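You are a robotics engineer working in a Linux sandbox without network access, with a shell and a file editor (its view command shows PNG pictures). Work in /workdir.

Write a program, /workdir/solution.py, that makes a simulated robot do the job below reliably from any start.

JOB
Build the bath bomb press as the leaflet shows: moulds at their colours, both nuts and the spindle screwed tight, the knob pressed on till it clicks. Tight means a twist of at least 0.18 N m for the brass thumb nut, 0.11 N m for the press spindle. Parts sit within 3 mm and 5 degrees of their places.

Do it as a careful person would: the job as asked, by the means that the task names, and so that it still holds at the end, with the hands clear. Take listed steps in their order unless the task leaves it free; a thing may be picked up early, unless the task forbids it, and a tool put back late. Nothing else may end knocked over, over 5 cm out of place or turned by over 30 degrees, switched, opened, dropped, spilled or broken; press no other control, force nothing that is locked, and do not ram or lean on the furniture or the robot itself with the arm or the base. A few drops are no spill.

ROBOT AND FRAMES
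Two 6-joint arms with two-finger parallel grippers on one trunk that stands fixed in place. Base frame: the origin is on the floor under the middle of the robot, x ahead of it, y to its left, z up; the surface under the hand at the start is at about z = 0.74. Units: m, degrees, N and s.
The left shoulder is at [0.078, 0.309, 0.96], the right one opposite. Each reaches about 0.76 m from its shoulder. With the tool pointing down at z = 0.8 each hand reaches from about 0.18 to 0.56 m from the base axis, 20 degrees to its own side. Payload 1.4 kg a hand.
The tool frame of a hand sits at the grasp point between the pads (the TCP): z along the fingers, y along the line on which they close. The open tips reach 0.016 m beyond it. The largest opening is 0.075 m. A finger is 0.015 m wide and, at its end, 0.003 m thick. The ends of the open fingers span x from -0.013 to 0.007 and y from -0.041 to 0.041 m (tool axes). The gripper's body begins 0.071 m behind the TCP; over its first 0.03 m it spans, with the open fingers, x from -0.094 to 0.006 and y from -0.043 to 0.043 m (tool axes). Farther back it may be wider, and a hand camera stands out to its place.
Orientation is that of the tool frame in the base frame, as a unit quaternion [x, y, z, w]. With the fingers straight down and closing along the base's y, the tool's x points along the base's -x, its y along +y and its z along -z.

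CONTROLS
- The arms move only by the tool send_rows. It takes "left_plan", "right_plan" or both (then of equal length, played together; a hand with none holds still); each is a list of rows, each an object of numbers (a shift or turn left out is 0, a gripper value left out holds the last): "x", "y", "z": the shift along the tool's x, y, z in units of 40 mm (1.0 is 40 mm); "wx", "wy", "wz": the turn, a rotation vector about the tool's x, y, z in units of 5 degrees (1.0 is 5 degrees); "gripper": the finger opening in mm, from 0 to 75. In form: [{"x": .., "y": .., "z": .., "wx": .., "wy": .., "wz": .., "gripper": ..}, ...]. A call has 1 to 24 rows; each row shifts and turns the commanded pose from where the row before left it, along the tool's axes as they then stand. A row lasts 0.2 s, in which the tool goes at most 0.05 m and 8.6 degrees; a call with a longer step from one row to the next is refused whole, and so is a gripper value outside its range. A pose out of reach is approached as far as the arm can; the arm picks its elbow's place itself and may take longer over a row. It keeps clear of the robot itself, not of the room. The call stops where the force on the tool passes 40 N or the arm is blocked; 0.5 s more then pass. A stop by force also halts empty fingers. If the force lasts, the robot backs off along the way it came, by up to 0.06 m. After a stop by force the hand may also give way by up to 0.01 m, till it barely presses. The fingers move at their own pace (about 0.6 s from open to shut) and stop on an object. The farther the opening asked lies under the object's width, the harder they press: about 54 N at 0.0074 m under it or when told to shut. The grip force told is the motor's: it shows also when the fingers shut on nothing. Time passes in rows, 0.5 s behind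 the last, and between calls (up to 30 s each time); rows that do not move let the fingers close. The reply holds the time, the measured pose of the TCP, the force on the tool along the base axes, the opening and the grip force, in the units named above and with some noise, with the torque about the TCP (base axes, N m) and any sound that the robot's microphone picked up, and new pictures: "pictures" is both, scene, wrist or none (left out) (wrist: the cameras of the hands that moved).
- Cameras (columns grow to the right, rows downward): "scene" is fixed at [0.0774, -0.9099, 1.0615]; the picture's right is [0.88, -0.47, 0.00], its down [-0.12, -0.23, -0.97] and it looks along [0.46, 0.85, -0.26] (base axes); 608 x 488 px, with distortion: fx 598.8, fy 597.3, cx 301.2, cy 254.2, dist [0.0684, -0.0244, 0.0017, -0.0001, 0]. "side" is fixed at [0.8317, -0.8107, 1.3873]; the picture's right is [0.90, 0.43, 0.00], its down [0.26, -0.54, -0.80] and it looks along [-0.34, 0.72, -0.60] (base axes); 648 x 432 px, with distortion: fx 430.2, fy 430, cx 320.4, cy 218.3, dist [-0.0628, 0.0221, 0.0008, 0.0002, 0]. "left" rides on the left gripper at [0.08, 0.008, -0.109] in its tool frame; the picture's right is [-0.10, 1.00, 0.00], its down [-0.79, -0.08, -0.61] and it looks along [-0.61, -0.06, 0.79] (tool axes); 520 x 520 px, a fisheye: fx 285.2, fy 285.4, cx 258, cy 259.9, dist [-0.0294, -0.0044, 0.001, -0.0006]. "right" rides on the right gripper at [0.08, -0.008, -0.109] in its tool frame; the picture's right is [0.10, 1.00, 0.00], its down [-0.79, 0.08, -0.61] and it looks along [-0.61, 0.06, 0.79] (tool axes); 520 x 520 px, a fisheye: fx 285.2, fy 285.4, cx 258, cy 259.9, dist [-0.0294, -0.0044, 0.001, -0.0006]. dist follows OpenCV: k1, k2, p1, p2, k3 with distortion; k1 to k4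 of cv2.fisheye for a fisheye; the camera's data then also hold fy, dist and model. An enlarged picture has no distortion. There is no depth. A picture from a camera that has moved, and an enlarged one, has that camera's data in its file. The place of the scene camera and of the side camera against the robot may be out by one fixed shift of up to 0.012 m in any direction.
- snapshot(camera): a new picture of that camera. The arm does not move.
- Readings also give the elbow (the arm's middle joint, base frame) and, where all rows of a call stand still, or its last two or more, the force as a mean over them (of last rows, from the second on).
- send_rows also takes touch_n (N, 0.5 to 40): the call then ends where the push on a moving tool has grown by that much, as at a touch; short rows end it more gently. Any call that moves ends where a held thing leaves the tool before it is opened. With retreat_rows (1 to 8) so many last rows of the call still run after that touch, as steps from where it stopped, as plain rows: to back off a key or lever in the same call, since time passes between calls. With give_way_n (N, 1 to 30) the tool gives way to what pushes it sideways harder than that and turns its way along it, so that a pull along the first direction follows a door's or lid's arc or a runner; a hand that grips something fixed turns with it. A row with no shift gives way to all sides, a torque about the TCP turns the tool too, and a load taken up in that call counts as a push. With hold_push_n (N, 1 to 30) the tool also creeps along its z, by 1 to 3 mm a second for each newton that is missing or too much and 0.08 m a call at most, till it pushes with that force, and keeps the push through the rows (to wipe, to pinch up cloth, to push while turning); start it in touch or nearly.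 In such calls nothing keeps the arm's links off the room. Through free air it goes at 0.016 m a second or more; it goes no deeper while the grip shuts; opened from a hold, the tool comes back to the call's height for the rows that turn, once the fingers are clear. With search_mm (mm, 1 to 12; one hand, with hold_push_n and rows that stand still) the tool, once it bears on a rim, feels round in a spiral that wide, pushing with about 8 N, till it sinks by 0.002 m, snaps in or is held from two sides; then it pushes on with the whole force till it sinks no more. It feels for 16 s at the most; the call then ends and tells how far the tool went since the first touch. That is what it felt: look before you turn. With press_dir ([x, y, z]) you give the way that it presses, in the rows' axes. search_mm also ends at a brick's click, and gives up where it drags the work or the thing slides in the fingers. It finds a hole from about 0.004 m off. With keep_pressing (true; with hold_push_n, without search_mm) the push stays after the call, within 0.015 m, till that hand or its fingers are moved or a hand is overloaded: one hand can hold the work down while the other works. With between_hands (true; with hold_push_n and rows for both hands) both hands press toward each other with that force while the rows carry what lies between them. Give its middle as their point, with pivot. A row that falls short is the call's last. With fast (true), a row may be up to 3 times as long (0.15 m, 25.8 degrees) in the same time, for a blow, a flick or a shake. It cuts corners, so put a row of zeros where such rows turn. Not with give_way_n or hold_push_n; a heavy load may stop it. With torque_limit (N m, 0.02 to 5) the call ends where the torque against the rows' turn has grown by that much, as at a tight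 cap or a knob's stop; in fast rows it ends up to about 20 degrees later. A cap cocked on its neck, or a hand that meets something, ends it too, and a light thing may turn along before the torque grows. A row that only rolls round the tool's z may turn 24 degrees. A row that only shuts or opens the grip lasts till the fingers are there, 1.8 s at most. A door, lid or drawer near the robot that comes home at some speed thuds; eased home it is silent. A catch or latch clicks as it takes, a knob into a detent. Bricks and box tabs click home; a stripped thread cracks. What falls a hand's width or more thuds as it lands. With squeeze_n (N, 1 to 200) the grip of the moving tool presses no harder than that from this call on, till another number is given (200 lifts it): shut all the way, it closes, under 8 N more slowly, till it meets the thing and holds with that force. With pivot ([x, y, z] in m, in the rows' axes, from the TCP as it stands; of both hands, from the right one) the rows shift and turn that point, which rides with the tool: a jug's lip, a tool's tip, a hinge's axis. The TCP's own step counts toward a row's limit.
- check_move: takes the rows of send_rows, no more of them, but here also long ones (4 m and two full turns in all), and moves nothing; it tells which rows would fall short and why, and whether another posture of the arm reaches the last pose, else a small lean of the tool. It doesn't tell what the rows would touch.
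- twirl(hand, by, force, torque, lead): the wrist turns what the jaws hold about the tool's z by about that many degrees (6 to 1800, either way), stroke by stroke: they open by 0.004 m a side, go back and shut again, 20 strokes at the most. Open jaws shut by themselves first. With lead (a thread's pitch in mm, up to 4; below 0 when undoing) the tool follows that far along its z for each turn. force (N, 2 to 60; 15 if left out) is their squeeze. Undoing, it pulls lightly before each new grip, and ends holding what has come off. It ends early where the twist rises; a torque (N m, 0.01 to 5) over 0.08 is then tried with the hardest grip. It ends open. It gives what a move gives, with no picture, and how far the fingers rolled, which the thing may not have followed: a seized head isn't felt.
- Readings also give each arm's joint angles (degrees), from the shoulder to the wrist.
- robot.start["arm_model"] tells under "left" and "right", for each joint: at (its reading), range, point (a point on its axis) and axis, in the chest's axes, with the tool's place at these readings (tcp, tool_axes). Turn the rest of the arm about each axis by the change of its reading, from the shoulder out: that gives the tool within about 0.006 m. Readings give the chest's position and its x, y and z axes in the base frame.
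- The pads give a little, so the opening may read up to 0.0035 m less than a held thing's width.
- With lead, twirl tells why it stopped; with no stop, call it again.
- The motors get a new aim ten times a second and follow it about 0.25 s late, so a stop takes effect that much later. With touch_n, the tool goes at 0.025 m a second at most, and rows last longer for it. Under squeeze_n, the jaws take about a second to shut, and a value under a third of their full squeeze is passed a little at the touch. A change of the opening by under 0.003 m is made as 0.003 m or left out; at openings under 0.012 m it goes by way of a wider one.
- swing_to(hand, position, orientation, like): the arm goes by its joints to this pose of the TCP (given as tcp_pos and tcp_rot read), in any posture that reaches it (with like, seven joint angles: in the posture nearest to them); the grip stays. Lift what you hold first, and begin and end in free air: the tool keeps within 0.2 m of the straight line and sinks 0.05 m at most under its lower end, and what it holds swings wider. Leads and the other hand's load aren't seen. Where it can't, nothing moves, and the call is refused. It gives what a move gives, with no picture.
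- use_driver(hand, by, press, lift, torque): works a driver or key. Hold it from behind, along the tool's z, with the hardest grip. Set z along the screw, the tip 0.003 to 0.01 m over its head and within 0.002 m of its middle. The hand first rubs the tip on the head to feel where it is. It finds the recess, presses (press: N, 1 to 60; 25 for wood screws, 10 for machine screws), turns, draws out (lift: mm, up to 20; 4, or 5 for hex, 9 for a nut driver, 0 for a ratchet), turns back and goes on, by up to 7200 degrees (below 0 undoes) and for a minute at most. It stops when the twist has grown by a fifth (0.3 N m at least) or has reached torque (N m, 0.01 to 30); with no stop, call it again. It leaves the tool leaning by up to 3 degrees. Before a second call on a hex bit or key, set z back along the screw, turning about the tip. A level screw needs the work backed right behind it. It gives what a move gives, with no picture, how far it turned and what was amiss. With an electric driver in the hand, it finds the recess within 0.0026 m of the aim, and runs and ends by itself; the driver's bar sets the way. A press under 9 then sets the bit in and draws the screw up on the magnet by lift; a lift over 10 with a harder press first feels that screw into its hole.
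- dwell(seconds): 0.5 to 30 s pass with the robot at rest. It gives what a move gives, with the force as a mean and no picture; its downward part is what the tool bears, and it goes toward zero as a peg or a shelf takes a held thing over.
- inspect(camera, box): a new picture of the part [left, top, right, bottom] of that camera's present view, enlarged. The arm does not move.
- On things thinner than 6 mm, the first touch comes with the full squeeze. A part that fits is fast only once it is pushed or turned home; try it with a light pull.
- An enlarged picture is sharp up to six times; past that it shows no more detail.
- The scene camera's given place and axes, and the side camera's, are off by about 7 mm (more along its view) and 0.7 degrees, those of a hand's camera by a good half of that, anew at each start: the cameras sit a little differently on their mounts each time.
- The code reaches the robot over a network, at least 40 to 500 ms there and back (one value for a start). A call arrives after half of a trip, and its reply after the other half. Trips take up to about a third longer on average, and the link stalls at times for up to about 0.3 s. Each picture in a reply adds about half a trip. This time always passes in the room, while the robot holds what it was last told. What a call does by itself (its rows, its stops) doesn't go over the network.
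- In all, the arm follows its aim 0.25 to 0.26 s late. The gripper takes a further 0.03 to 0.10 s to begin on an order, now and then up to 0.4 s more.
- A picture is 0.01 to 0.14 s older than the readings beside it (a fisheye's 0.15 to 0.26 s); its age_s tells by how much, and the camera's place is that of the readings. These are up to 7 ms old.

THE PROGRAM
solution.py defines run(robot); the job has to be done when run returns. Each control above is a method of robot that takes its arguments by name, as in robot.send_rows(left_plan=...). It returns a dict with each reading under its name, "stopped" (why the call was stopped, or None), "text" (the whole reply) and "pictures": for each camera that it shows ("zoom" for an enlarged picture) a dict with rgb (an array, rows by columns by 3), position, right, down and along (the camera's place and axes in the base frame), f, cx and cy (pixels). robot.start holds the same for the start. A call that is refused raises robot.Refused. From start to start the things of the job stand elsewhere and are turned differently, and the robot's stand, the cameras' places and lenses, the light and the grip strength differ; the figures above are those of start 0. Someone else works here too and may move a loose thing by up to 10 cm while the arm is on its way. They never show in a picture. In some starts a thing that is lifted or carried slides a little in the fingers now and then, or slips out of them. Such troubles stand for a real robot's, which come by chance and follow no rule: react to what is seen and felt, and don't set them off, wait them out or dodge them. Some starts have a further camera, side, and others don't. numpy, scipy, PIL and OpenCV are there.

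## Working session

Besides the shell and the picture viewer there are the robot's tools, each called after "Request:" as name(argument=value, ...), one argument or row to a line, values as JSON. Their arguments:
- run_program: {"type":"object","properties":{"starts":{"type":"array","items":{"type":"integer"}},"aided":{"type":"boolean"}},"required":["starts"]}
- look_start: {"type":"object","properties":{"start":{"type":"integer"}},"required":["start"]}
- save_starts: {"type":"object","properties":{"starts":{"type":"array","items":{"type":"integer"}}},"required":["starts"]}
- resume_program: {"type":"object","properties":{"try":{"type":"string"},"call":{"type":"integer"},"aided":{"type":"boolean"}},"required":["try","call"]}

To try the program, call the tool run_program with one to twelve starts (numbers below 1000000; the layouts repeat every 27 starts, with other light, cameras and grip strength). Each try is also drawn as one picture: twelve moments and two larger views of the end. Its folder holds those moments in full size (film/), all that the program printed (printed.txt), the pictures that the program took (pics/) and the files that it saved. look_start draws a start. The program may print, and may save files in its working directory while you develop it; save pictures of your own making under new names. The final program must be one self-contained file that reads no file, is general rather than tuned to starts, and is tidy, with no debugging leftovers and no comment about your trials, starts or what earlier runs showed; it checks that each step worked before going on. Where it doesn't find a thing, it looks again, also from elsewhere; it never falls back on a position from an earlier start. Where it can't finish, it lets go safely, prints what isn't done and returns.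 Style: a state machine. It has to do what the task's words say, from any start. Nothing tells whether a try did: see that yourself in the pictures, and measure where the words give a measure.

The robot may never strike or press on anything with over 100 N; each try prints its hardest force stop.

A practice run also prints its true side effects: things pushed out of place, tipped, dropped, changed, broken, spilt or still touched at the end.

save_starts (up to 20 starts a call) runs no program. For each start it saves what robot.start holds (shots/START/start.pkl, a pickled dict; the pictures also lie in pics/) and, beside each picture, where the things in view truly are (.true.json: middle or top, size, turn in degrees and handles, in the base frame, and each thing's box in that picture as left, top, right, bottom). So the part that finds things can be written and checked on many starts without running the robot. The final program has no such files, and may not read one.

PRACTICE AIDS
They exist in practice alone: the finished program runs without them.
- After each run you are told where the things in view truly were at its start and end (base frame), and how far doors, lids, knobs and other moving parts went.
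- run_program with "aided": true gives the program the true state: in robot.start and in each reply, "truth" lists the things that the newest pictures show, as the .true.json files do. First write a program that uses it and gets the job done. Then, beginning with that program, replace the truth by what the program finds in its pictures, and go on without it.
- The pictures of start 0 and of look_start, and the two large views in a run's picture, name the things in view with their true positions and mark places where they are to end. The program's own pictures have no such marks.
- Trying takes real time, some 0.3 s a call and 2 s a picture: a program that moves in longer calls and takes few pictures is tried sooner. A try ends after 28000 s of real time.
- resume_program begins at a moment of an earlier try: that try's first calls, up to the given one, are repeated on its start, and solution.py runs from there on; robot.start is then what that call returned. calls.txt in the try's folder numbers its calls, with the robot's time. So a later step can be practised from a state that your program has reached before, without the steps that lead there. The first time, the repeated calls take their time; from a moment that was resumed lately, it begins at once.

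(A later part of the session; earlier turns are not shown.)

```bash
cd /workdir && cat src/p7_job.py | head -430
```

```text
# ---------------------------------------------------------------- the job

WORK_PLACE = np.array([0.30, 0.0, TABLE + 19 * MM])
# Where the hands look from and where they rest: x, y, z, heading and tilt.
LOOKOUTS = {'left': [(0.36, 0.22, 0.96, -40, 15), (0.42, 0.12, 0.95, -30, 15), (0.44, 0.08, 0.94, -75, 8),
                     (0.48, 0.19, 0.94, 0, 15), (0.49, 0.33, 0.94, 0, 15), (0.49, 0.31, 0.93, 45, 12)],
            'right': [(0.42, -0.13, 0.95, 10, 15), (0.44, -0.22, 0.94, 60, 5), (0.48, -0.34, 0.94, 0, 15),
                      (0.46, -0.50, 0.94, -10, 15), (0.49, -0.46, 0.93, -50, 12), (0.55, -0.46, 0.93, 0, 25)]}
REST = {'left': (0.29, 0.42, 0.97, 0, 0), 'right': (0.29, -0.42, 0.97, 0, 0)}
PATIENCE = 10
CLICKS = ('snap', 'click')


def lookout(x, y, z, heading, tilt):
    return pose(aimed(heading * DEG, tilt * DEG), (x, y, z))


def over_table(place):
    return np.append(place[:2, 3], WORK_PLACE[2])


@dataclass(eq=False)
class Step:
    """A part to fit, in millimetres: its seat on the base and the heights at which its foot meets a rim.

    It has so much play at the last rim, is centred on the part of another step, and is lowered
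    to so far short of its seat. part is set once the step is done.
    """
    name: str
    tray: str = 'cream tray'
    y: float = 0.0
    z: float = 0.0
    rims: tuple = ()
    play: float = 1.0
    on: 'Step' = None
    short: float = 0.0
    torque: float = 0.0
    part: Body = None
    stagings: int = 0
    troubles: int = 0

    def fastens(self):
        return self.torque > 0 or self.name == 'knob'


def leaflet():
    lowers = [Step(colour + ' lower mould', 'black tray', y, -5, (0,), 1.3) for colour, y in POCKETS.items()]
    sleeves = [Step('sleeve', 'black tray', lower.y, 0, (25,), 2, lower) for lower in lowers]
    uppers = [Step(colour + ' upper mould', 'black tray', sleeve.y, 26.2, (52,), 2, sleeve)
              for colour, sleeve in zip(POCKETS, sleeves)]
    tubes = [Step('tube', y=y, rims=(120, 97)) for y in (-POST, POST)]
    plate, bar = Step('plate', 'blue tray', z=63, rims=(120, 97), short=5), Step('bar', 'blue tray', z=96.2, rims=(120,))
    nuts = [Step('nut', y=y, z=110.2, rims=(120,), short=6, torque=0.18) for y in (-POST, POST)]
    spindle = Step('spindle', z=75.2, rims=(110.2,), play=1.5, on=bar, short=11, torque=0.11)
    knob = Step('knob', z=126.2, rims=(136.2,), play=1.5, on=spindle)
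    return [Step('base', 'blue tray'), *lowers, *sleeves, *uppers, *tubes, plate, bar, *nuts, spindle, knob]


class Job(Rig):
    """The state machine: each state is a method that returns the next one, or raises Trouble."""

    def __init__(self, robot):
        super().__init__(robot)
        self.steps = leaflet()
        self.base = self.world.add('base', shift(WORK_PLACE + (0.17, -0.08, 0)), np.zeros((6, 6)))
        self.world.things.remove(self.base)
        self.step, self.arm = self.steps[0], self.right
        self.part = self.hold = self.spin = None
        self.direct, self.eyes, self.idle = False, [], []
        self.last_seen, self.unfound = {}, set()

    # ---- finding the things

    def missing(self):
        names = [step.name for step in self.steps]
        for thing in self.world.things:
            if thing.name in names:
                names.remove(thing.name)
        return names

    def known(self, name):
        return [thing for thing in self.world.things if thing.name == name]

    def guesses(self, name):
        """Poses in which a missing part may well be."""
        places = [self.last_seen[name]] if name in self.last_seen else []
        if name == 'spindle':
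            places += [tray.pose() @ shift(SPINDLE_STAND * MM) for tray in self.known('cream tray')]
        if name == self.step.name:
            places += [self.seat(height) for height in {self.step.z, self.step.z + self.step.short, *self.step.rims}]
        return places

    def lose(self, body):
        note('  lost', body.name, body.pose()[:3, 3] / MM)  # dev
        self.last_seen[body.name] = body.pose()
        self.unfound.discard(body.name)
        if body is self.base:
            self.world.things.remove(body)
            self.steps[0].part = None
        else:
            self.world.refuted += [] if body.confirmed else [(body.name, body.pose())]
            self.world.forget(body)
            self.part = None

    def park(self, arm):
        if norm((arm.pose() - lookout(*REST[arm.side]))[:3, 3]) > 30 * MM:
            self.travel(arm, lookout(*REST[arm.side]))

    def survey(self):
        """Looks over the table with both hands and finds the kit."""
        views = []
        for places in zip(*(LOOKOUTS[arm.side] for arm in self.arms)):
            self.glide({arm: [drawn_in(arm, lookout(*place), arm.q)] for arm, place in zip(self.arms, places)}, 42 * MM)
            for arm in self.right, self.left:
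                views.append(self.look(arm))
                if not self.known('base'):
                    self.world.locate(self.base, views[-1])
        trays = list(dict.fromkeys(step.tray for step in self.steps))
        self.world.find([name for name in self.missing() if name not in ('base', 'spindle')] + trays, views)
        self.world.find(['spindle'], views, self.guesses('spindle'))
        note('missing', self.missing())  # dev
        return self.choose

    def scan(self, name, spot):
        """Looks for a thing from two sides of a spot; gives it, if it is found."""
        arm, views, count = self.nearest(spot), [], len(self.world.things)
        self.park(self.other(arm))
        for tool in itertools.islice(vantages(self.world, arm, spot, 0.17 + 0.7 * SHAPES[name].radius), 2):
            self.travel(arm, tool, None if arm.held else 75 * MM)
            views.append(self.look(arm))
            views[-1].focus = spot
            if not self.known('base'):
                self.world.locate(self.base, views[-1])
        if name != 'base':
            self.world.find([name], views, self.guesses(name), upset=True)
        return self.world.things[-1] if len(self.world.things) > count else None

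    def search(self):
        """Looks for a missing thing at one spot after another, outward from where it should be.

        What it sees off to the side of a spot, it looks at again squarely.
        """
        name = next(name for name in self.missing() if name not in self.unfound)
        tray = next(step.tray for step in self.steps if step.name == name)
        likely = [self.last_seen.get(name), *(each.pose() for each in self.known(tray)), self.base.pose()]
        first = over_table(next(place for place in likely if place is not None))
        spots = grid((0.29, 0.47, 0.65), np.arange(-0.63, 0.46, 0.18), [WORK_PLACE[2]])
        self.watched = {}
        for spot in [first, *sorted(spots, key=lambda spot: norm(spot - first))]:
            found = self.scan(name, spot)
            if found not in (None, self.base) and norm(over_table(found.pose()) - spot) > 80 * MM:
                self.world.forget(found)
                found = self.scan(name, over_table(found.pose()))
            if found:
                return self.choose
        self.unfound.add(name)
        return self.choose

    # ---- deciding what to do

    def choose(self):
        """Turns to the first step that is not done, and to the part for it."""
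        if set(self.missing()) - self.unfound:
            return self.search
        if self.arm.held:
            return self.set_down
        self.step = step = next((step for step in self.steps if not step.part and not skipped(step)), None)
        if step is None or step.name == STOP_AT:
            return self.finish
        parts = [part for part in self.known(step.name) if all(part is not other.part for other in self.steps)]
        if not parts:
            step.troubles += PATIENCE // 3
            self.unfound.discard(step.name)
            raise Trouble(f'no {step.name} is in sight')
        if step.name == 'base':
            return self.check_base
        self.part = min(parts, key=lambda part: norm((part.pose() - self.seat())[:3, 3]))
        if step.fastens() and self.sits(step.rims[0] - step.z + 2, 12):
            self.world.hand_over(self.part, self.base)
            self.arm = self.nearest(self.seat()[:3, 3])
            return self.regrip
        return self.tick_off if self.sits() else self.plan

    def seat(self, height=None):
        """Where the step's part is to sit, or to hover with its foot at a height over the base."""
        step = self.step
        place = np.array([0, step.y, step.z if height is None else height]) * MM
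        if step.on:
            below = step.on.part.local
            place[:2] = (below[:3, 3] + below[:3, 2] * (step.rims[0] * MM - below[2, 3]) / below[2, 2])[:2]
        return self.base.pose() @ shift(place)

    def sits(self, above=2.7, degrees=4.5):
        """Whether the part is upright on its seat, or at most so many millimetres above it."""
        shape = self.part.shape
        place = max((inverse(self.seat()) @ self.part.pose() @ flip for flip in flips_of(shape)), key=lambda place: place[2, 2])
        ends = np.outer((1, -1), (not shape.round) * POST * MM * Y)
        offs = (carry(place, ends * np.sign(place[1, 1])) - ends) / MM
        note('  sits', *offs[:2 - shape.round], round(np.degrees(np.arccos(min(place[2, 2], 1))), 1))  # dev
        return (norm(offs[:, :2]).max() < 4 and -6 < offs[:, 2].min() and offs[:, 2].max() < above
                and place[2, 2] > np.cos(degrees * DEG))

    def planner(self):
        step = self.step
        return Planner(self.world, self.part, self.seat(step.z + step.short), (step.rims[0] - step.z + 15) * MM)

    def plan(self):
        """Settles how to take the part; after trouble it comes at it from another side."""
        wishes = {'roll': wrap(1.3 * self.step.troubles, 3.5), 'insist': 0.6} if self.step.troubles else {}
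        pick, self.direct = self.planner().plan(**wishes)
        self.step.stagings += not self.direct
        if self.step.stagings > PATIENCE:
            return self.finish
        self.world.reframe(self.part, pick.flip)
        self.arm, self.hold = pick.arm, Hold(pick.spin @ pick.hold.tool, pick.hold.width)
        note('  plan', pick.arm.side, self.direct, round(pick.worth, 2), round(pick.hold.cost, 2), pick.hold.tool[2, :3], self.part.pose()[:3, 3] / MM, self.part.pose()[:3, 2])  # dev
        return self.grasp

    def tick_off(self):
        """Counts the step as done; that the part sits level on its seat tells where exactly it is."""
        step, part = self.step, self.part
        self.world.hand_over(part, self.base)
        level = max((part.local @ flip for flip in flips_of(part.shape)), key=lambda place: place[2, 2])
        self.world.reframe(part, inverse(part.local) @ level)
        seat = inverse(self.base.pose()) @ self.seat() @ yawed(bearing(part.local[:, 0]))
        doubt = spread((0.6 * step.play, 0.6 * step.play, 1.5 if step.fastens() else 0.4), (0.4, 0.4, 90))
        self.world.learn(part, self.base, seat, np.diag(doubt ** -2))
        note('  ticked', part.local[:3, 3] / MM)  # dev
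        step.part, self.part = part, None
        return self.choose

    # ---- the base

    def check_base(self):
        place = self.base.pose()
        near = norm((place[:3, 3] - WORK_PLACE)[:2]) < 25 * MM and abs(place[1, 0]) < np.sin(8 * DEG)
        note('  base', place[:3, 3] / MM, bearing(place[:, 0]) / DEG)  # dev
        if near or self.step.stagings > 3 or any(step.part for step in self.steps if step.name == 'plate'):
            self.step.part = self.base
            return self.choose
        return self.grasp_base

    def base_goal(self):
        return shift(WORK_PLACE) @ yawed(np.pi * (self.base.pose()[1, 1] < 0))

    def post_hold(self, arm):
        """How a hand should hold the post on its side, in the base's frame."""
        side, goal = np.sign(arm.points[0, 1]), self.base_goal()
        post, room, choices = pose(goal[:3, :3]) @ shift(side * POST * MM * Y), Room(self.world, *self.arms), []
        for tilt, heading in itertools.product(range(0, 41, 10), range(-90, 31, 15)):
            hold = Hold(post @ yawed(side * heading * DEG) @ gripping(84, 6, tilt), 28 * MM)
            worths = [best_turn(room, arm, place, hold, 45 * MM, [pose()])[0] for place in (self.base.pose(), goal)]
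            choices.append((min(worths) - 0.02 * tilt - 0.004 * abs(heading), hold.tool))
        note('  post', arm.side, round(max(choices, key=FIRST)[0], 2))  # dev
        return max(choices, key=FIRST)[1]

    def grasp_base(self):
        """Each hand takes one post."""
        self.watched, self.part = {self.base: NUDGE}, self.base
        holds = {arm: self.post_hold(arm) for arm in self.arms}
        for arm in sorted(self.arms, key=lambda arm: norm((arm.pose() - self.base.pose() @ holds[arm])[:3, 3])):
            self.travel(arm, backed(self.base.pose() @ holds[arm], APPROACH + 10 * MM), 40 * MM)
            self.look(arm)
            if not self.base.seen():
                raise Trouble('the base is not where it was')
        for _ in range(2):
            self.glide({arm: self.line(arm, self.base.pose() @ holds[arm]) for arm in self.arms}, 12 * MM)
            for arm in self.arms:
                self.look(arm)
        self.grip(self.arms, 0)
        if any(abs(arm.opening - 12 * MM) > 5 * MM for arm in self.arms):
            raise Trouble('the fingers missed a post')
        return self.move_base

    def move_base(self):
        """Both hands lift the base and set it down where both can work on it, or wherever one of them loses it."""
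        start, goal, lift = self.base.pose(), self.base_goal(), shift(35 * MM * Z)
        holds = {arm: inverse(start) @ arm.pose() for arm in self.arms}
        self.step.stagings += 1
        try:
            for place in start, shift((start - goal)[1, 3] * Y) @ goal, goal:
                self.glide({arm: self.line(arm, lift @ place @ holds[arm]) for arm in self.arms}, 15 * MM, free=False)
        except Trouble:
            arm = max(self.arms, key=lambda arm: arm.opening)
            place = arm.pose() @ inverse(holds[arm])
            goal = shift(over_table(place)) @ yawed(bearing(place[:, 0]))
        self.base.local = goal
        self.world.loosen(self.base, spread((5, 5, 0.3), (0.1, 0.1, 2)))
        with contextlib.suppress(Trouble):
            ways = {arm: [arm.goal] if arm.empty() else self.line(arm, goal @ holds[arm]) for arm in self.arms}
            self.glide(ways, 15 * MM, free=False)
        self.grip(self.arms, 40 * MM)
        self.glide({arm: self.line(arm, backed(arm.pose(), 70 * MM)) for arm in self.arms}, 18 * MM)
        self.eyes = self.arms
        if not self.watch():
            raise Trouble('the base is not where it was put')
        self.part = None
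        return self.choose

    # ---- taking a part

    def grasp(self):
        arm, part, hold = self.arm, self.part, self.hold
        self.watched, self.eyes, planned = {part: NUDGE}, [arm], part.pose() @ hold.tool
        self.park(self.other(arm))
        self.travel(arm, backed(planned, APPROACH), hold.opening())
        for attempt in range(7):
            if not self.watch():
                raise Trouble(f'the {part.name} is not where it was')
            tool = part.pose() @ hold.tool
            miss = to_twist(inverse(tool) @ arm.pose())
            note('  at grasp', miss / spread(1, 1))  # dev
            if (abs(miss[:3]) < (1 + 0.1 * attempt) * np.array([1.7, 1.7, 1.3]) * MM).all():
                break
            if not attempt and Room(self.world, part, arm).margin(tool, hand_shape(hold.opening())) < -0.8:
                raise Trouble(f'there is no room to take the {part.name}')
            lined_up = attempt > 3 or attempt and (miss[2] > -6 * MM or abs(miss[1]) < 2.2 * MM and miss[2] > -35 * MM)
            self.slide(arm, backed(tool, 0 if lined_up else 28 * MM))
        self.take(arm, part, hold.width)
        self.watched = {}
        self.rise(arm, Room(self.world, *self.arms).headway(part.pose(), part.shape))
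        self.look(arm)
        note('  in hand', to_twist(part.local @ hold.tool) / spread(1, 1))  # dev
        return self.bring if self.direct and not self.belied(part) else self.set_down

    def belied(self, body):
        """Whether the last picture should have shown a thing well, and did not."""
        return body.fit is not None and body.fit.count > 40 and body.fit.merit() < 0.35

    def watch(self):
        """Looks with the hands that are near; gives whether any of them saw the part."""
        sightings = []
        for arm in self.eyes:
            self.look(arm)
            sightings.append(self.part.seen())
        return any(sightings)

    def in_hand(self):
        return Hold(inverse(self.part.local), self.arm.opening)

    def set_down(self):
        """Puts the part on a free spot, from where it is easier to fit."""
        arm, part = self.arm, self.part
        _, place, rest = self.planner().staging([Pick(0, arm, self.in_hand())])
        note('  stage', place[:3, 3] / MM, place[:3, 2], rest[:3, 2])  # dev
        self.watched, self.eyes = {}, [arm]
        self.park(self.other(arm))
        self.travel(arm, shift(25 * MM * Z) @ place @ inverse(part.local))
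        self.look(arm)
        self.slide(arm, shift(6 * MM * Z) @ place @ inverse(part.local))
        self.slide(arm, shift(-1.5 * MM * Z) @ place @ inverse(part.local), 3 * MM, free=False)
        note('  set down', to_twist(inverse(place) @ part.pose()) / spread(1, 1))  # dev
        self.let_go(arm, None)
        part.local = shift((part.local - place)[:3, 3] * (1, 1, 0)) @ rest
        self.world.loosen(part, spread((2, 2, 1), 2))
        self.watched = {part: NUDGE}
        if not self.watch():
            self.lose(part)
        return self.choose

    # ---- fitting it

    def tool(self, height, aside=np.zeros(6)):
        """The tool's pose with the held part over its seat, its foot at a height over the base."""
        return self.seat(height) @ from_twist(aside) @ self.spin @ inverse(self.part.local)

    def off(self, height):
        """The held part's twist from that place."""
        return to_twist(inverse(self.seat(height)) @ self.part.pose() @ inverse(self.spin))

    def bring(self):
        """Holds the part over its seat; the other hand looks at the far end of a long one."""
        arm, part, step, planner = self.arm, self.part, self.step, self.planner()
        wishes = {'roll': -100 * DEG, 'insist': 2} if step.torque and part.local[2, 2] < -0.99 else {}
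        _, self.spin = best_turn(planner.room, arm, planner.seat, self.in_hand(), planner.rise,
                                 turns_of(part.shape, planner.seat), least=-0.6, **wishes)
        if self.spin is None:
            raise Trouble(f'the {part.name} sits badly in the fingers')
        self.watched = {self.base: NUDGE}
        self.travel(arm, self.tool(step.rims[0] + 15))
        self.look(arm)
        if self.belied(self.base):
            self.lose(self.base)
            raise Trouble('the base is not where it was')
        if not part.shape.round:
            helper = self.other(arm)
            end = min(carry(part.pose(), np.outer((1, -1), POST * MM * Y)), key=lambda end: norm(end - helper.points[0]))
            for tool in itertools.islice(vantages(self.world, helper, end, 0.17), 1):
                self.travel(helper, tool)
                self.look(helper)
                self.eyes = [arm, helper]
        return self.enter

    def align(self, height, play, aside):
        """Nudges the hovering part till its holes or its foot lie true over the seat."""
        reach = 0 if self.part.shape.round else POST * MM
        for attempt in range(5):
            miss = self.off(height) - aside
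            note('    align', miss / spread(1, 1))  # dev
            if norm([abs(miss[0]) + reach * abs(miss[5]), miss[1]]) < play * MM and abs(miss[2]) < 2.5 * MM:
                break
            kept = miss * (0, 0, 0, 1, reach == 0, reach == 0) * (attempt > 0 and norm(miss[3:5]) < 1 * DEG)
            self.slide(self.arm, self.tool(height, aside + kept), 6 * MM)

    def enter(self):
        """Passes each rim; where the part lands on one, it tries again a little to the side."""
        arm, part, step = self.arm, self.part, self.step
        for rim in step.rims:
            play = step.play if rim == step.rims[-1] else 2.5
            for attempt in range(8):
                aside = 0.8 * play * MM * max(attempt - 1, 0) ** 0.5 * np.append(turn(2.4 * attempt * Z)[0], np.zeros(3))
                self.align(rim + 4, 1.6, aside)
                self.watch()
                self.align(rim + 4, max(play / 2, 0.8), aside)
                aside[3:] = self.off(rim)[3:] * (1, 1, part.shape.round)
                self.slide(arm, self.tool(max(rim - 6, step.z - 1), aside), 3 * MM, free=False)
                self.watch()
                note('  entered', self.off(rim) / spread(1, 1))  # dev
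                if self.off(rim)[2] < -2.5 * MM:
                    break
                self.slide(arm, self.tool(rim + 4))
            else:
                raise Trouble(f'the {part.name} does not go in')
        return self.press if step.name == 'knob' else self.lower

    def lower(self):
        arm, step = self.arm, self.step
        for push in 1, 6:
```

```bash
cd /workdir && sed -n 426,580p src/p7_job.py; cat src/p8_run.py; cat src/p6_rig.py
```

```text
        return self.press if step.name == 'knob' else self.lower

    def lower(self):
        arm, step = self.arm, self.step
        for push in 1, 6:
            self.slide(arm, self.tool(step.z + step.short - push), 8 * MM, free=False)
            self.watch()
            note('  seated', self.off(step.z) / spread(1, 1))  # dev
            if self.off(step.z + step.short)[2] < 2.5 * MM:
                break
        else:
            raise Trouble(f'the {step.name} sticks')
        if not step.torque:
            return self.release
        if self.part.local[2, 2] < -0.99:
            self.idle = []
            return self.screw
        self.let_go(arm, self.base)
        return self.regrip

    def release(self):
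        self.watched = {self.base: NUDGE, self.part: SETTLE}
        self.let_go(self.arm, self.base)
        if not (self.watch() and self.sits()):
            raise Trouble(f'the {self.part.name} does not sit in its place')
        return self.tick_off

    # ---- fastening it

    def arc(self, push=0.0):
        """The joints for a clockwise stroke round the part, held from above and pushed down by so many millimetres."""
        arm, way = self.arm, []
        place = self.seat((inverse(self.base.pose()) @ self.part.pose())[2, 3] / MM)
        for share in np.linspace(0, 1, 27):
            turned = shift(-push * (1 + share) * MM * Z) @ place @ yawed(outward(arm, place) + (130 - 260 * share) * DEG)
            way.append(arm.solve(turned @ holds_of(self.step.name)[0].tool))
        way = [q for q in way if q is not None and abs(arm.roll(q)) < 103 * DEG]
        if not way:
            raise Trouble(f'the {self.step.name} is out of reach')
        return way

    def regrip(self):
        """Sets the open fingers, from straight above, round a part that stands on its thread or stub."""
        arm, self.hold = self.arm, holds_of(self.step.name)[0]
        self.watched, self.eyes, self.idle = {self.base: NUDGE, self.part: SETTLE}, [arm], []
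        self.park(self.other(arm))
        for distance in 30, 0:
            way = self.arc()
            tool = backed(arm.pose(way[0 if self.step.torque else len(way) // 2]), distance * MM)
            if distance:
                self.travel(arm, tool, self.hold.opening())
            else:
                self.slide(arm, tool)
            if not self.watch():
                raise Trouble(f'the {self.step.name} is not where it was')
        return self.screw if self.step.torque else self.press

    def screw(self):
        """One stroke, with a grip so light that it slips before the thread can strip."""
        arm = self.arm
        self.disown(arm, self.base)
        way = [q for q in self.arc(1) if arm.roll(q) > arm.roll(arm.q) + 3 * DEG] or [arm.q]
        stopped = self.glide({arm: way}, 130 * MM, 0, free=False, squeeze_n=12, fast=True, torque_limit=0.15)
        note('   turned', stopped, arm.twist, arm.opening, round(arm.roll(arm.q) / DEG), self.part.local[2, 3] / MM - self.step.z)  # dev
        if abs(arm.opening - self.hold.width) > 6 * MM:
            raise Trouble(f'the fingers missed the {self.step.name}')
        if stopped or arm.twist > 0.14:
            return self.tighten
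        self.idle.append(arm.twist)
        self.part.local = shift(-0.8 * MM * Z) @ self.part.local
        self.world.loosen(self.part, spread((0.1, 0.1, 0.4), 0.1))
        return self.rewind

    def rewind(self):
        arm = self.arm
        if len(self.idle) > 24:
            raise Trouble(f'the {self.step.name} does not come tight')
        way = [q for q in self.arc()[::-1] if arm.roll(q) < arm.roll(arm.q) - 3 * DEG] or [arm.q]
        self.glide({arm: way}, 130 * MM, self.hold.opening(), fast=True)
        self.look(arm)
        return self.screw

    def tighten(self):
        """Turns on by degrees with the full grip, till the twist is well over the one asked and the joints' own."""
        arm, twists = self.arm, [0.0]
        self.grip([arm], 0)
        start, own = arm.pose(), max(np.median(self.idle or [0]), 0.03)
        for angle in range(1, 60):
            q = arm.solve(start @ yawed(angle * DEG), arm.q)
            if q is None or angle > 12 and max(twists[-6:]) < own + 0.07:
                break
            self.glide({arm: [q]}, 10 * MM, free=False)
            twists.append(arm.twist)
            note('   twist', angle, arm.twist, round(arm.roll(arm.q) / DEG, 1))  # dev
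            if np.mean(twists[-2:]) > self.step.torque + own + max(0.13 - 0.0015 * angle, 0.07):
                self.ease_off(arm)
                return self.release
        self.ease_off(arm)
        self.idle.append(own)
        return self.rewind

    def press(self):
        """Pushes the knob down, harder and harder, till it is heard to snap on."""
        arm, self.heard = self.arm, ''
        self.disown(arm, self.base)
        self.grip([arm], 0)
        start = arm.pose()
        for depth in np.arange(7, 64, 7) * MM:
            self.slide(arm, shift(-depth * Z) @ start, 4 * MM, free=False)
            note('   pressed', depth, arm.push, self.heard)  # dev
            if arm.push > 29 or any(sound in self.heard for sound in CLICKS):
                break
        self.ease_off(arm)
        if not any(sound in self.heard for sound in CLICKS):
            raise Trouble('the knob has not clicked')
        return self.release

    # ---- when things go wrong

    def recover(self):
        """Gets the hands into free air, and sees whether the part is still where it is thought to be."""
        self.step.troubles += 1
        if self.step.troubles > PATIENCE + 2 * bool(self.arm.held):
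            return self.finish
        if self.arm.empty():
            self.disown(self.arm, None)
        for arm in self.arms:
            if not arm.held and arm.opening < 70 * MM and arm.pose()[2, 3] < 0.93:
                self.grip([arm], min(max(arm.opening + 12 * MM, 40 * MM), 75 * MM))
            if arm.held:
                self.rise(arm, Room(self.world, *self.arms).headway(arm.held.pose(), arm.held.shape) + 10 * MM)
            elif arm.pose()[2, 3] < 0.93:
                self.rise(arm, 45 * MM)
        if self.part in self.world.things:
            self.watched = {self.part: NUDGE if self.part is self.base else SETTLE}
            self.eyes = self.arms if self.part is self.base else [self.arm]
            if not self.watch() and not self.arm.held:
                self.lose(self.part)
        return self.choose

    def finish(self):
        """Lowers and lets go what is still held, clears the hands and tells what is left to do."""
        arm = self.arm
        if arm.held:
            with contextlib.suppress(Trouble):
                height = carry(arm.held.pose(), arm.held.shape.cloud)[:, 2].min() - TABLE
                self.glide({arm: self.line(arm, shift(-height * Z) @ arm.pose())}, 5 * MM, free=False, touch_n=8)
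        for arm in self.arms:
            with contextlib.suppress(Trouble):
                if arm.held or self.step and arm.pose()[2, 3] < 0.93:
                    self.let_go(arm, None)
            with contextlib.suppress(Trouble):
                self.park(arm)
        undone = [step.name for step in self.steps if not step.part]
        print('Not done: ' + ', '.join(undone) if undone else 'The press is built.')


def run(robot):
    job = Job(robot)
    state = job.survey
    while state:
        try:
            state = state()
        except (Trouble, np.linalg.LinAlgError) as trouble:
            print(f'Trouble with the {job.step.name}: {trouble}')
            state = job.recover


# ---------------------------------------------------------------- moving and looking

# How far things may shift unseen: in the fingers, on the table, and as they are let go.
SLIP = spread((2, 0.3, 3), (1, 5, 1))
NUDGE = spread((4, 4, 0.3), (0.3, 0.3, 2))
SETTLE = spread((3, 3, 2), 3)


class Rig:
    """The robot, and what it has learnt of itself and of the things."""

    def __init__(self, robot):
        self.robot, self.world = robot, World(robot.start)
        self.left, self.right = self.arms = self.world.arms
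        self.watched, self.heard = {}, ''

    def other(self, arm):
        return self.right if arm is self.left else self.left

    def nearest(self, point):
        return min(self.arms, key=lambda arm: norm(point - arm.points[0]))

    def call(self, control, **arguments):
        try:
            reply = getattr(self.robot, control)(**arguments)
        except self.robot.Refused as refusal:
            raise Trouble(str(refusal)) from refusal
        self.heard += str(reply.get('heard') or '')
        for arm in self.arms:
            if arm.side + '_tcp_pos' in reply:
                arm.read(reply)
        return reply

    def send(self, plans, **options):
        """Sends rows for one or both arms; gives why they were stopped, if they were."""
        for first in range(0, max(map(len, plans.values())), 24):
            rows = {arm.side + '_plan': plan[first:first + 24] for arm, plan in plans.items()}
            reply = self.call('send_rows', **rows, **options)
            stopped = reply['stopped'] or next((key for key in reply if 'out of reach' in key), None)
            if stopped:
                note('  stopped:', stopped)  # dev
                for arm in plans:
                    arm.relax()
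                return stopped
        return None

    def glide(self, ways, pace, opening=None, free=True, **options):
        """Takes arms through joint angles, starting and ending gently, at up to pace metres a row.

        Where an arm ends in free air, its next move is reckoned from where it has got to.
        Gives whether a torque limit ended the move.
        """
        length = max(arm.spaced([arm.goal, *way], np.zeros(1))[1] for arm, way in ways.items())
        ramp = min(1 + pace / (12 * MM), 2 if options.get('fast') else 5)
        for count in itertools.count(1):
            speeds = np.minimum(np.minimum(np.arange(count) + 1, count - np.arange(count)) / ramp, 1)
            if speeds.sum() * pace >= length:
                break
        shares, first = speeds.cumsum() / speeds.sum(), [] if opening is None else [{'gripper': opening / MM}]
        plans = {arm: first + arm.rows(arm.spaced([arm.goal, *way], shares)[0]) + [{}] for arm, way in ways.items()}
        stopped = self.send(plans, **options)
        if any(arm.held and arm.empty() for arm in ways):
            raise Trouble('a part has slipped out of the fingers')
        if stopped and not ('torque_limit' in options and 'torque' in stopped):
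            raise Trouble(stopped)
        for arm in ways if free else ():
            if arm.strain() > 0:
                arm.goal = arm.aim
                self.ease_off(arm)
                arm.relax()
                raise Trouble(f'the {arm.side} hand is held up')
            arm.goal = arm.q
        return bool(stopped)

    def ease_off(self, arm):
        """Takes the command back to where the arm is, so that it no longer pushes."""
        self.glide({arm: [arm.q]}, 8 * MM, free=False)

    def joints(self, arm, tool, near):
        q = arm.solve(tool, near)
        q = arm.solve(tool) if q is None else q
        if q is None:
            raise Trouble('a pose is out of reach')
        return q

    def travel(self, arm, tool, opening=None):
        """Takes a hand to a pose, over whatever is in the way."""
        way = route(Room(self.world, arm), arm, self.joints(arm, tool, arm.q), max(arm.opening, opening or 0))
        self.glide({arm: way}, 42 * MM, opening)

    def line(self, arm, tool):
        """The joints that take the tool straight to a pose."""
        start, way = arm.pose(arm.goal), [arm.goal]
        move = to_twist(inverse(start) @ tool)
        for share in np.linspace(0, 1, 2 + int(norm(move[:3]) / (10 * MM)))[1:]:
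            way.append(self.joints(arm, start @ from_twist(share * move), way[-1]))
        return way[1:]

    def slide(self, arm, tool, pace=10 * MM, free=True):
        self.glide({arm: self.line(arm, tool)}, pace, free=free)

    def rise(self, arm, height):
        way = [arm.q]
        for step in np.linspace(0, height, 2 + int(height / (10 * MM)))[1:]:
            way.append(raised(arm, way[-1], arm.pose()[2, 3] + step))
        self.glide({arm: way}, 12 * MM)

    def grip(self, arms, opening):
        self.send({arm: [{'gripper': opening / MM}] for arm in arms}, squeeze_n=200)

    def look(self, arm):
        view = View(self.call('snapshot', camera=arm.side)['pictures'][arm.side])
        self.world.absorb(view, arm, self.watched | {each.held: SLIP for each in self.arms if each.held})
        shown(self, view)  # dev
        return view

    def take(self, arm, part, width):
        """Shuts the fingers on a part, which they centre and square up."""
        self.grip([arm], 0)
        note('  took', part.name, round(arm.opening / MM, 1))  # dev
        if abs(arm.opening - width) > 6.5 * MM or arm.empty():
            raise Trouble(f'the fingers missed the {part.name}')
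        arm.held = part
        self.world.hand_over(part, arm)
        flat = width < 20 * MM
        axes = np.array([Z] if part.shape.round else [X, Y] if flat else [Y])
        points = part.shape.middle + 15 * MM * np.vstack([axes, -axes])
        self.world.loosen(part, spread((0.5, 3, 0.5), (30 if flat else 3, 1, 0 if part.shape.round else 3)))
        for _ in range(2):
            across = np.tile(part.local[1, :3], (len(points), 1))
            slope = np.hstack([across, np.cross(points, across)]) / (0.2 * MM)
            self.world.learn(part, arm, part.local, slope.T @ slope, -slope.T @ carry(part.local, points)[:, 1] / (0.2 * MM))

    def disown(self, arm, onto):
        """Takes the part in the fingers to be borne by something else from now on."""
        if arm.held:
            self.world.hand_over(arm.held, onto)
            self.world.loosen(arm.held, spread((1, 1, 2), (1.5, 1.5, 0.5)))
            arm.held = None

    def let_go(self, arm, onto):
        """Opens the fingers and draws them off the part."""
        self.disown(arm, onto)
        self.grip([arm], min(arm.opening + 12 * MM, 75 * MM))
        self.glide({arm: [drawn_in(arm, backed(arm.pose(), distance * MM), arm.q) for distance in (10, 20, 32)]}, 14 * MM)
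```

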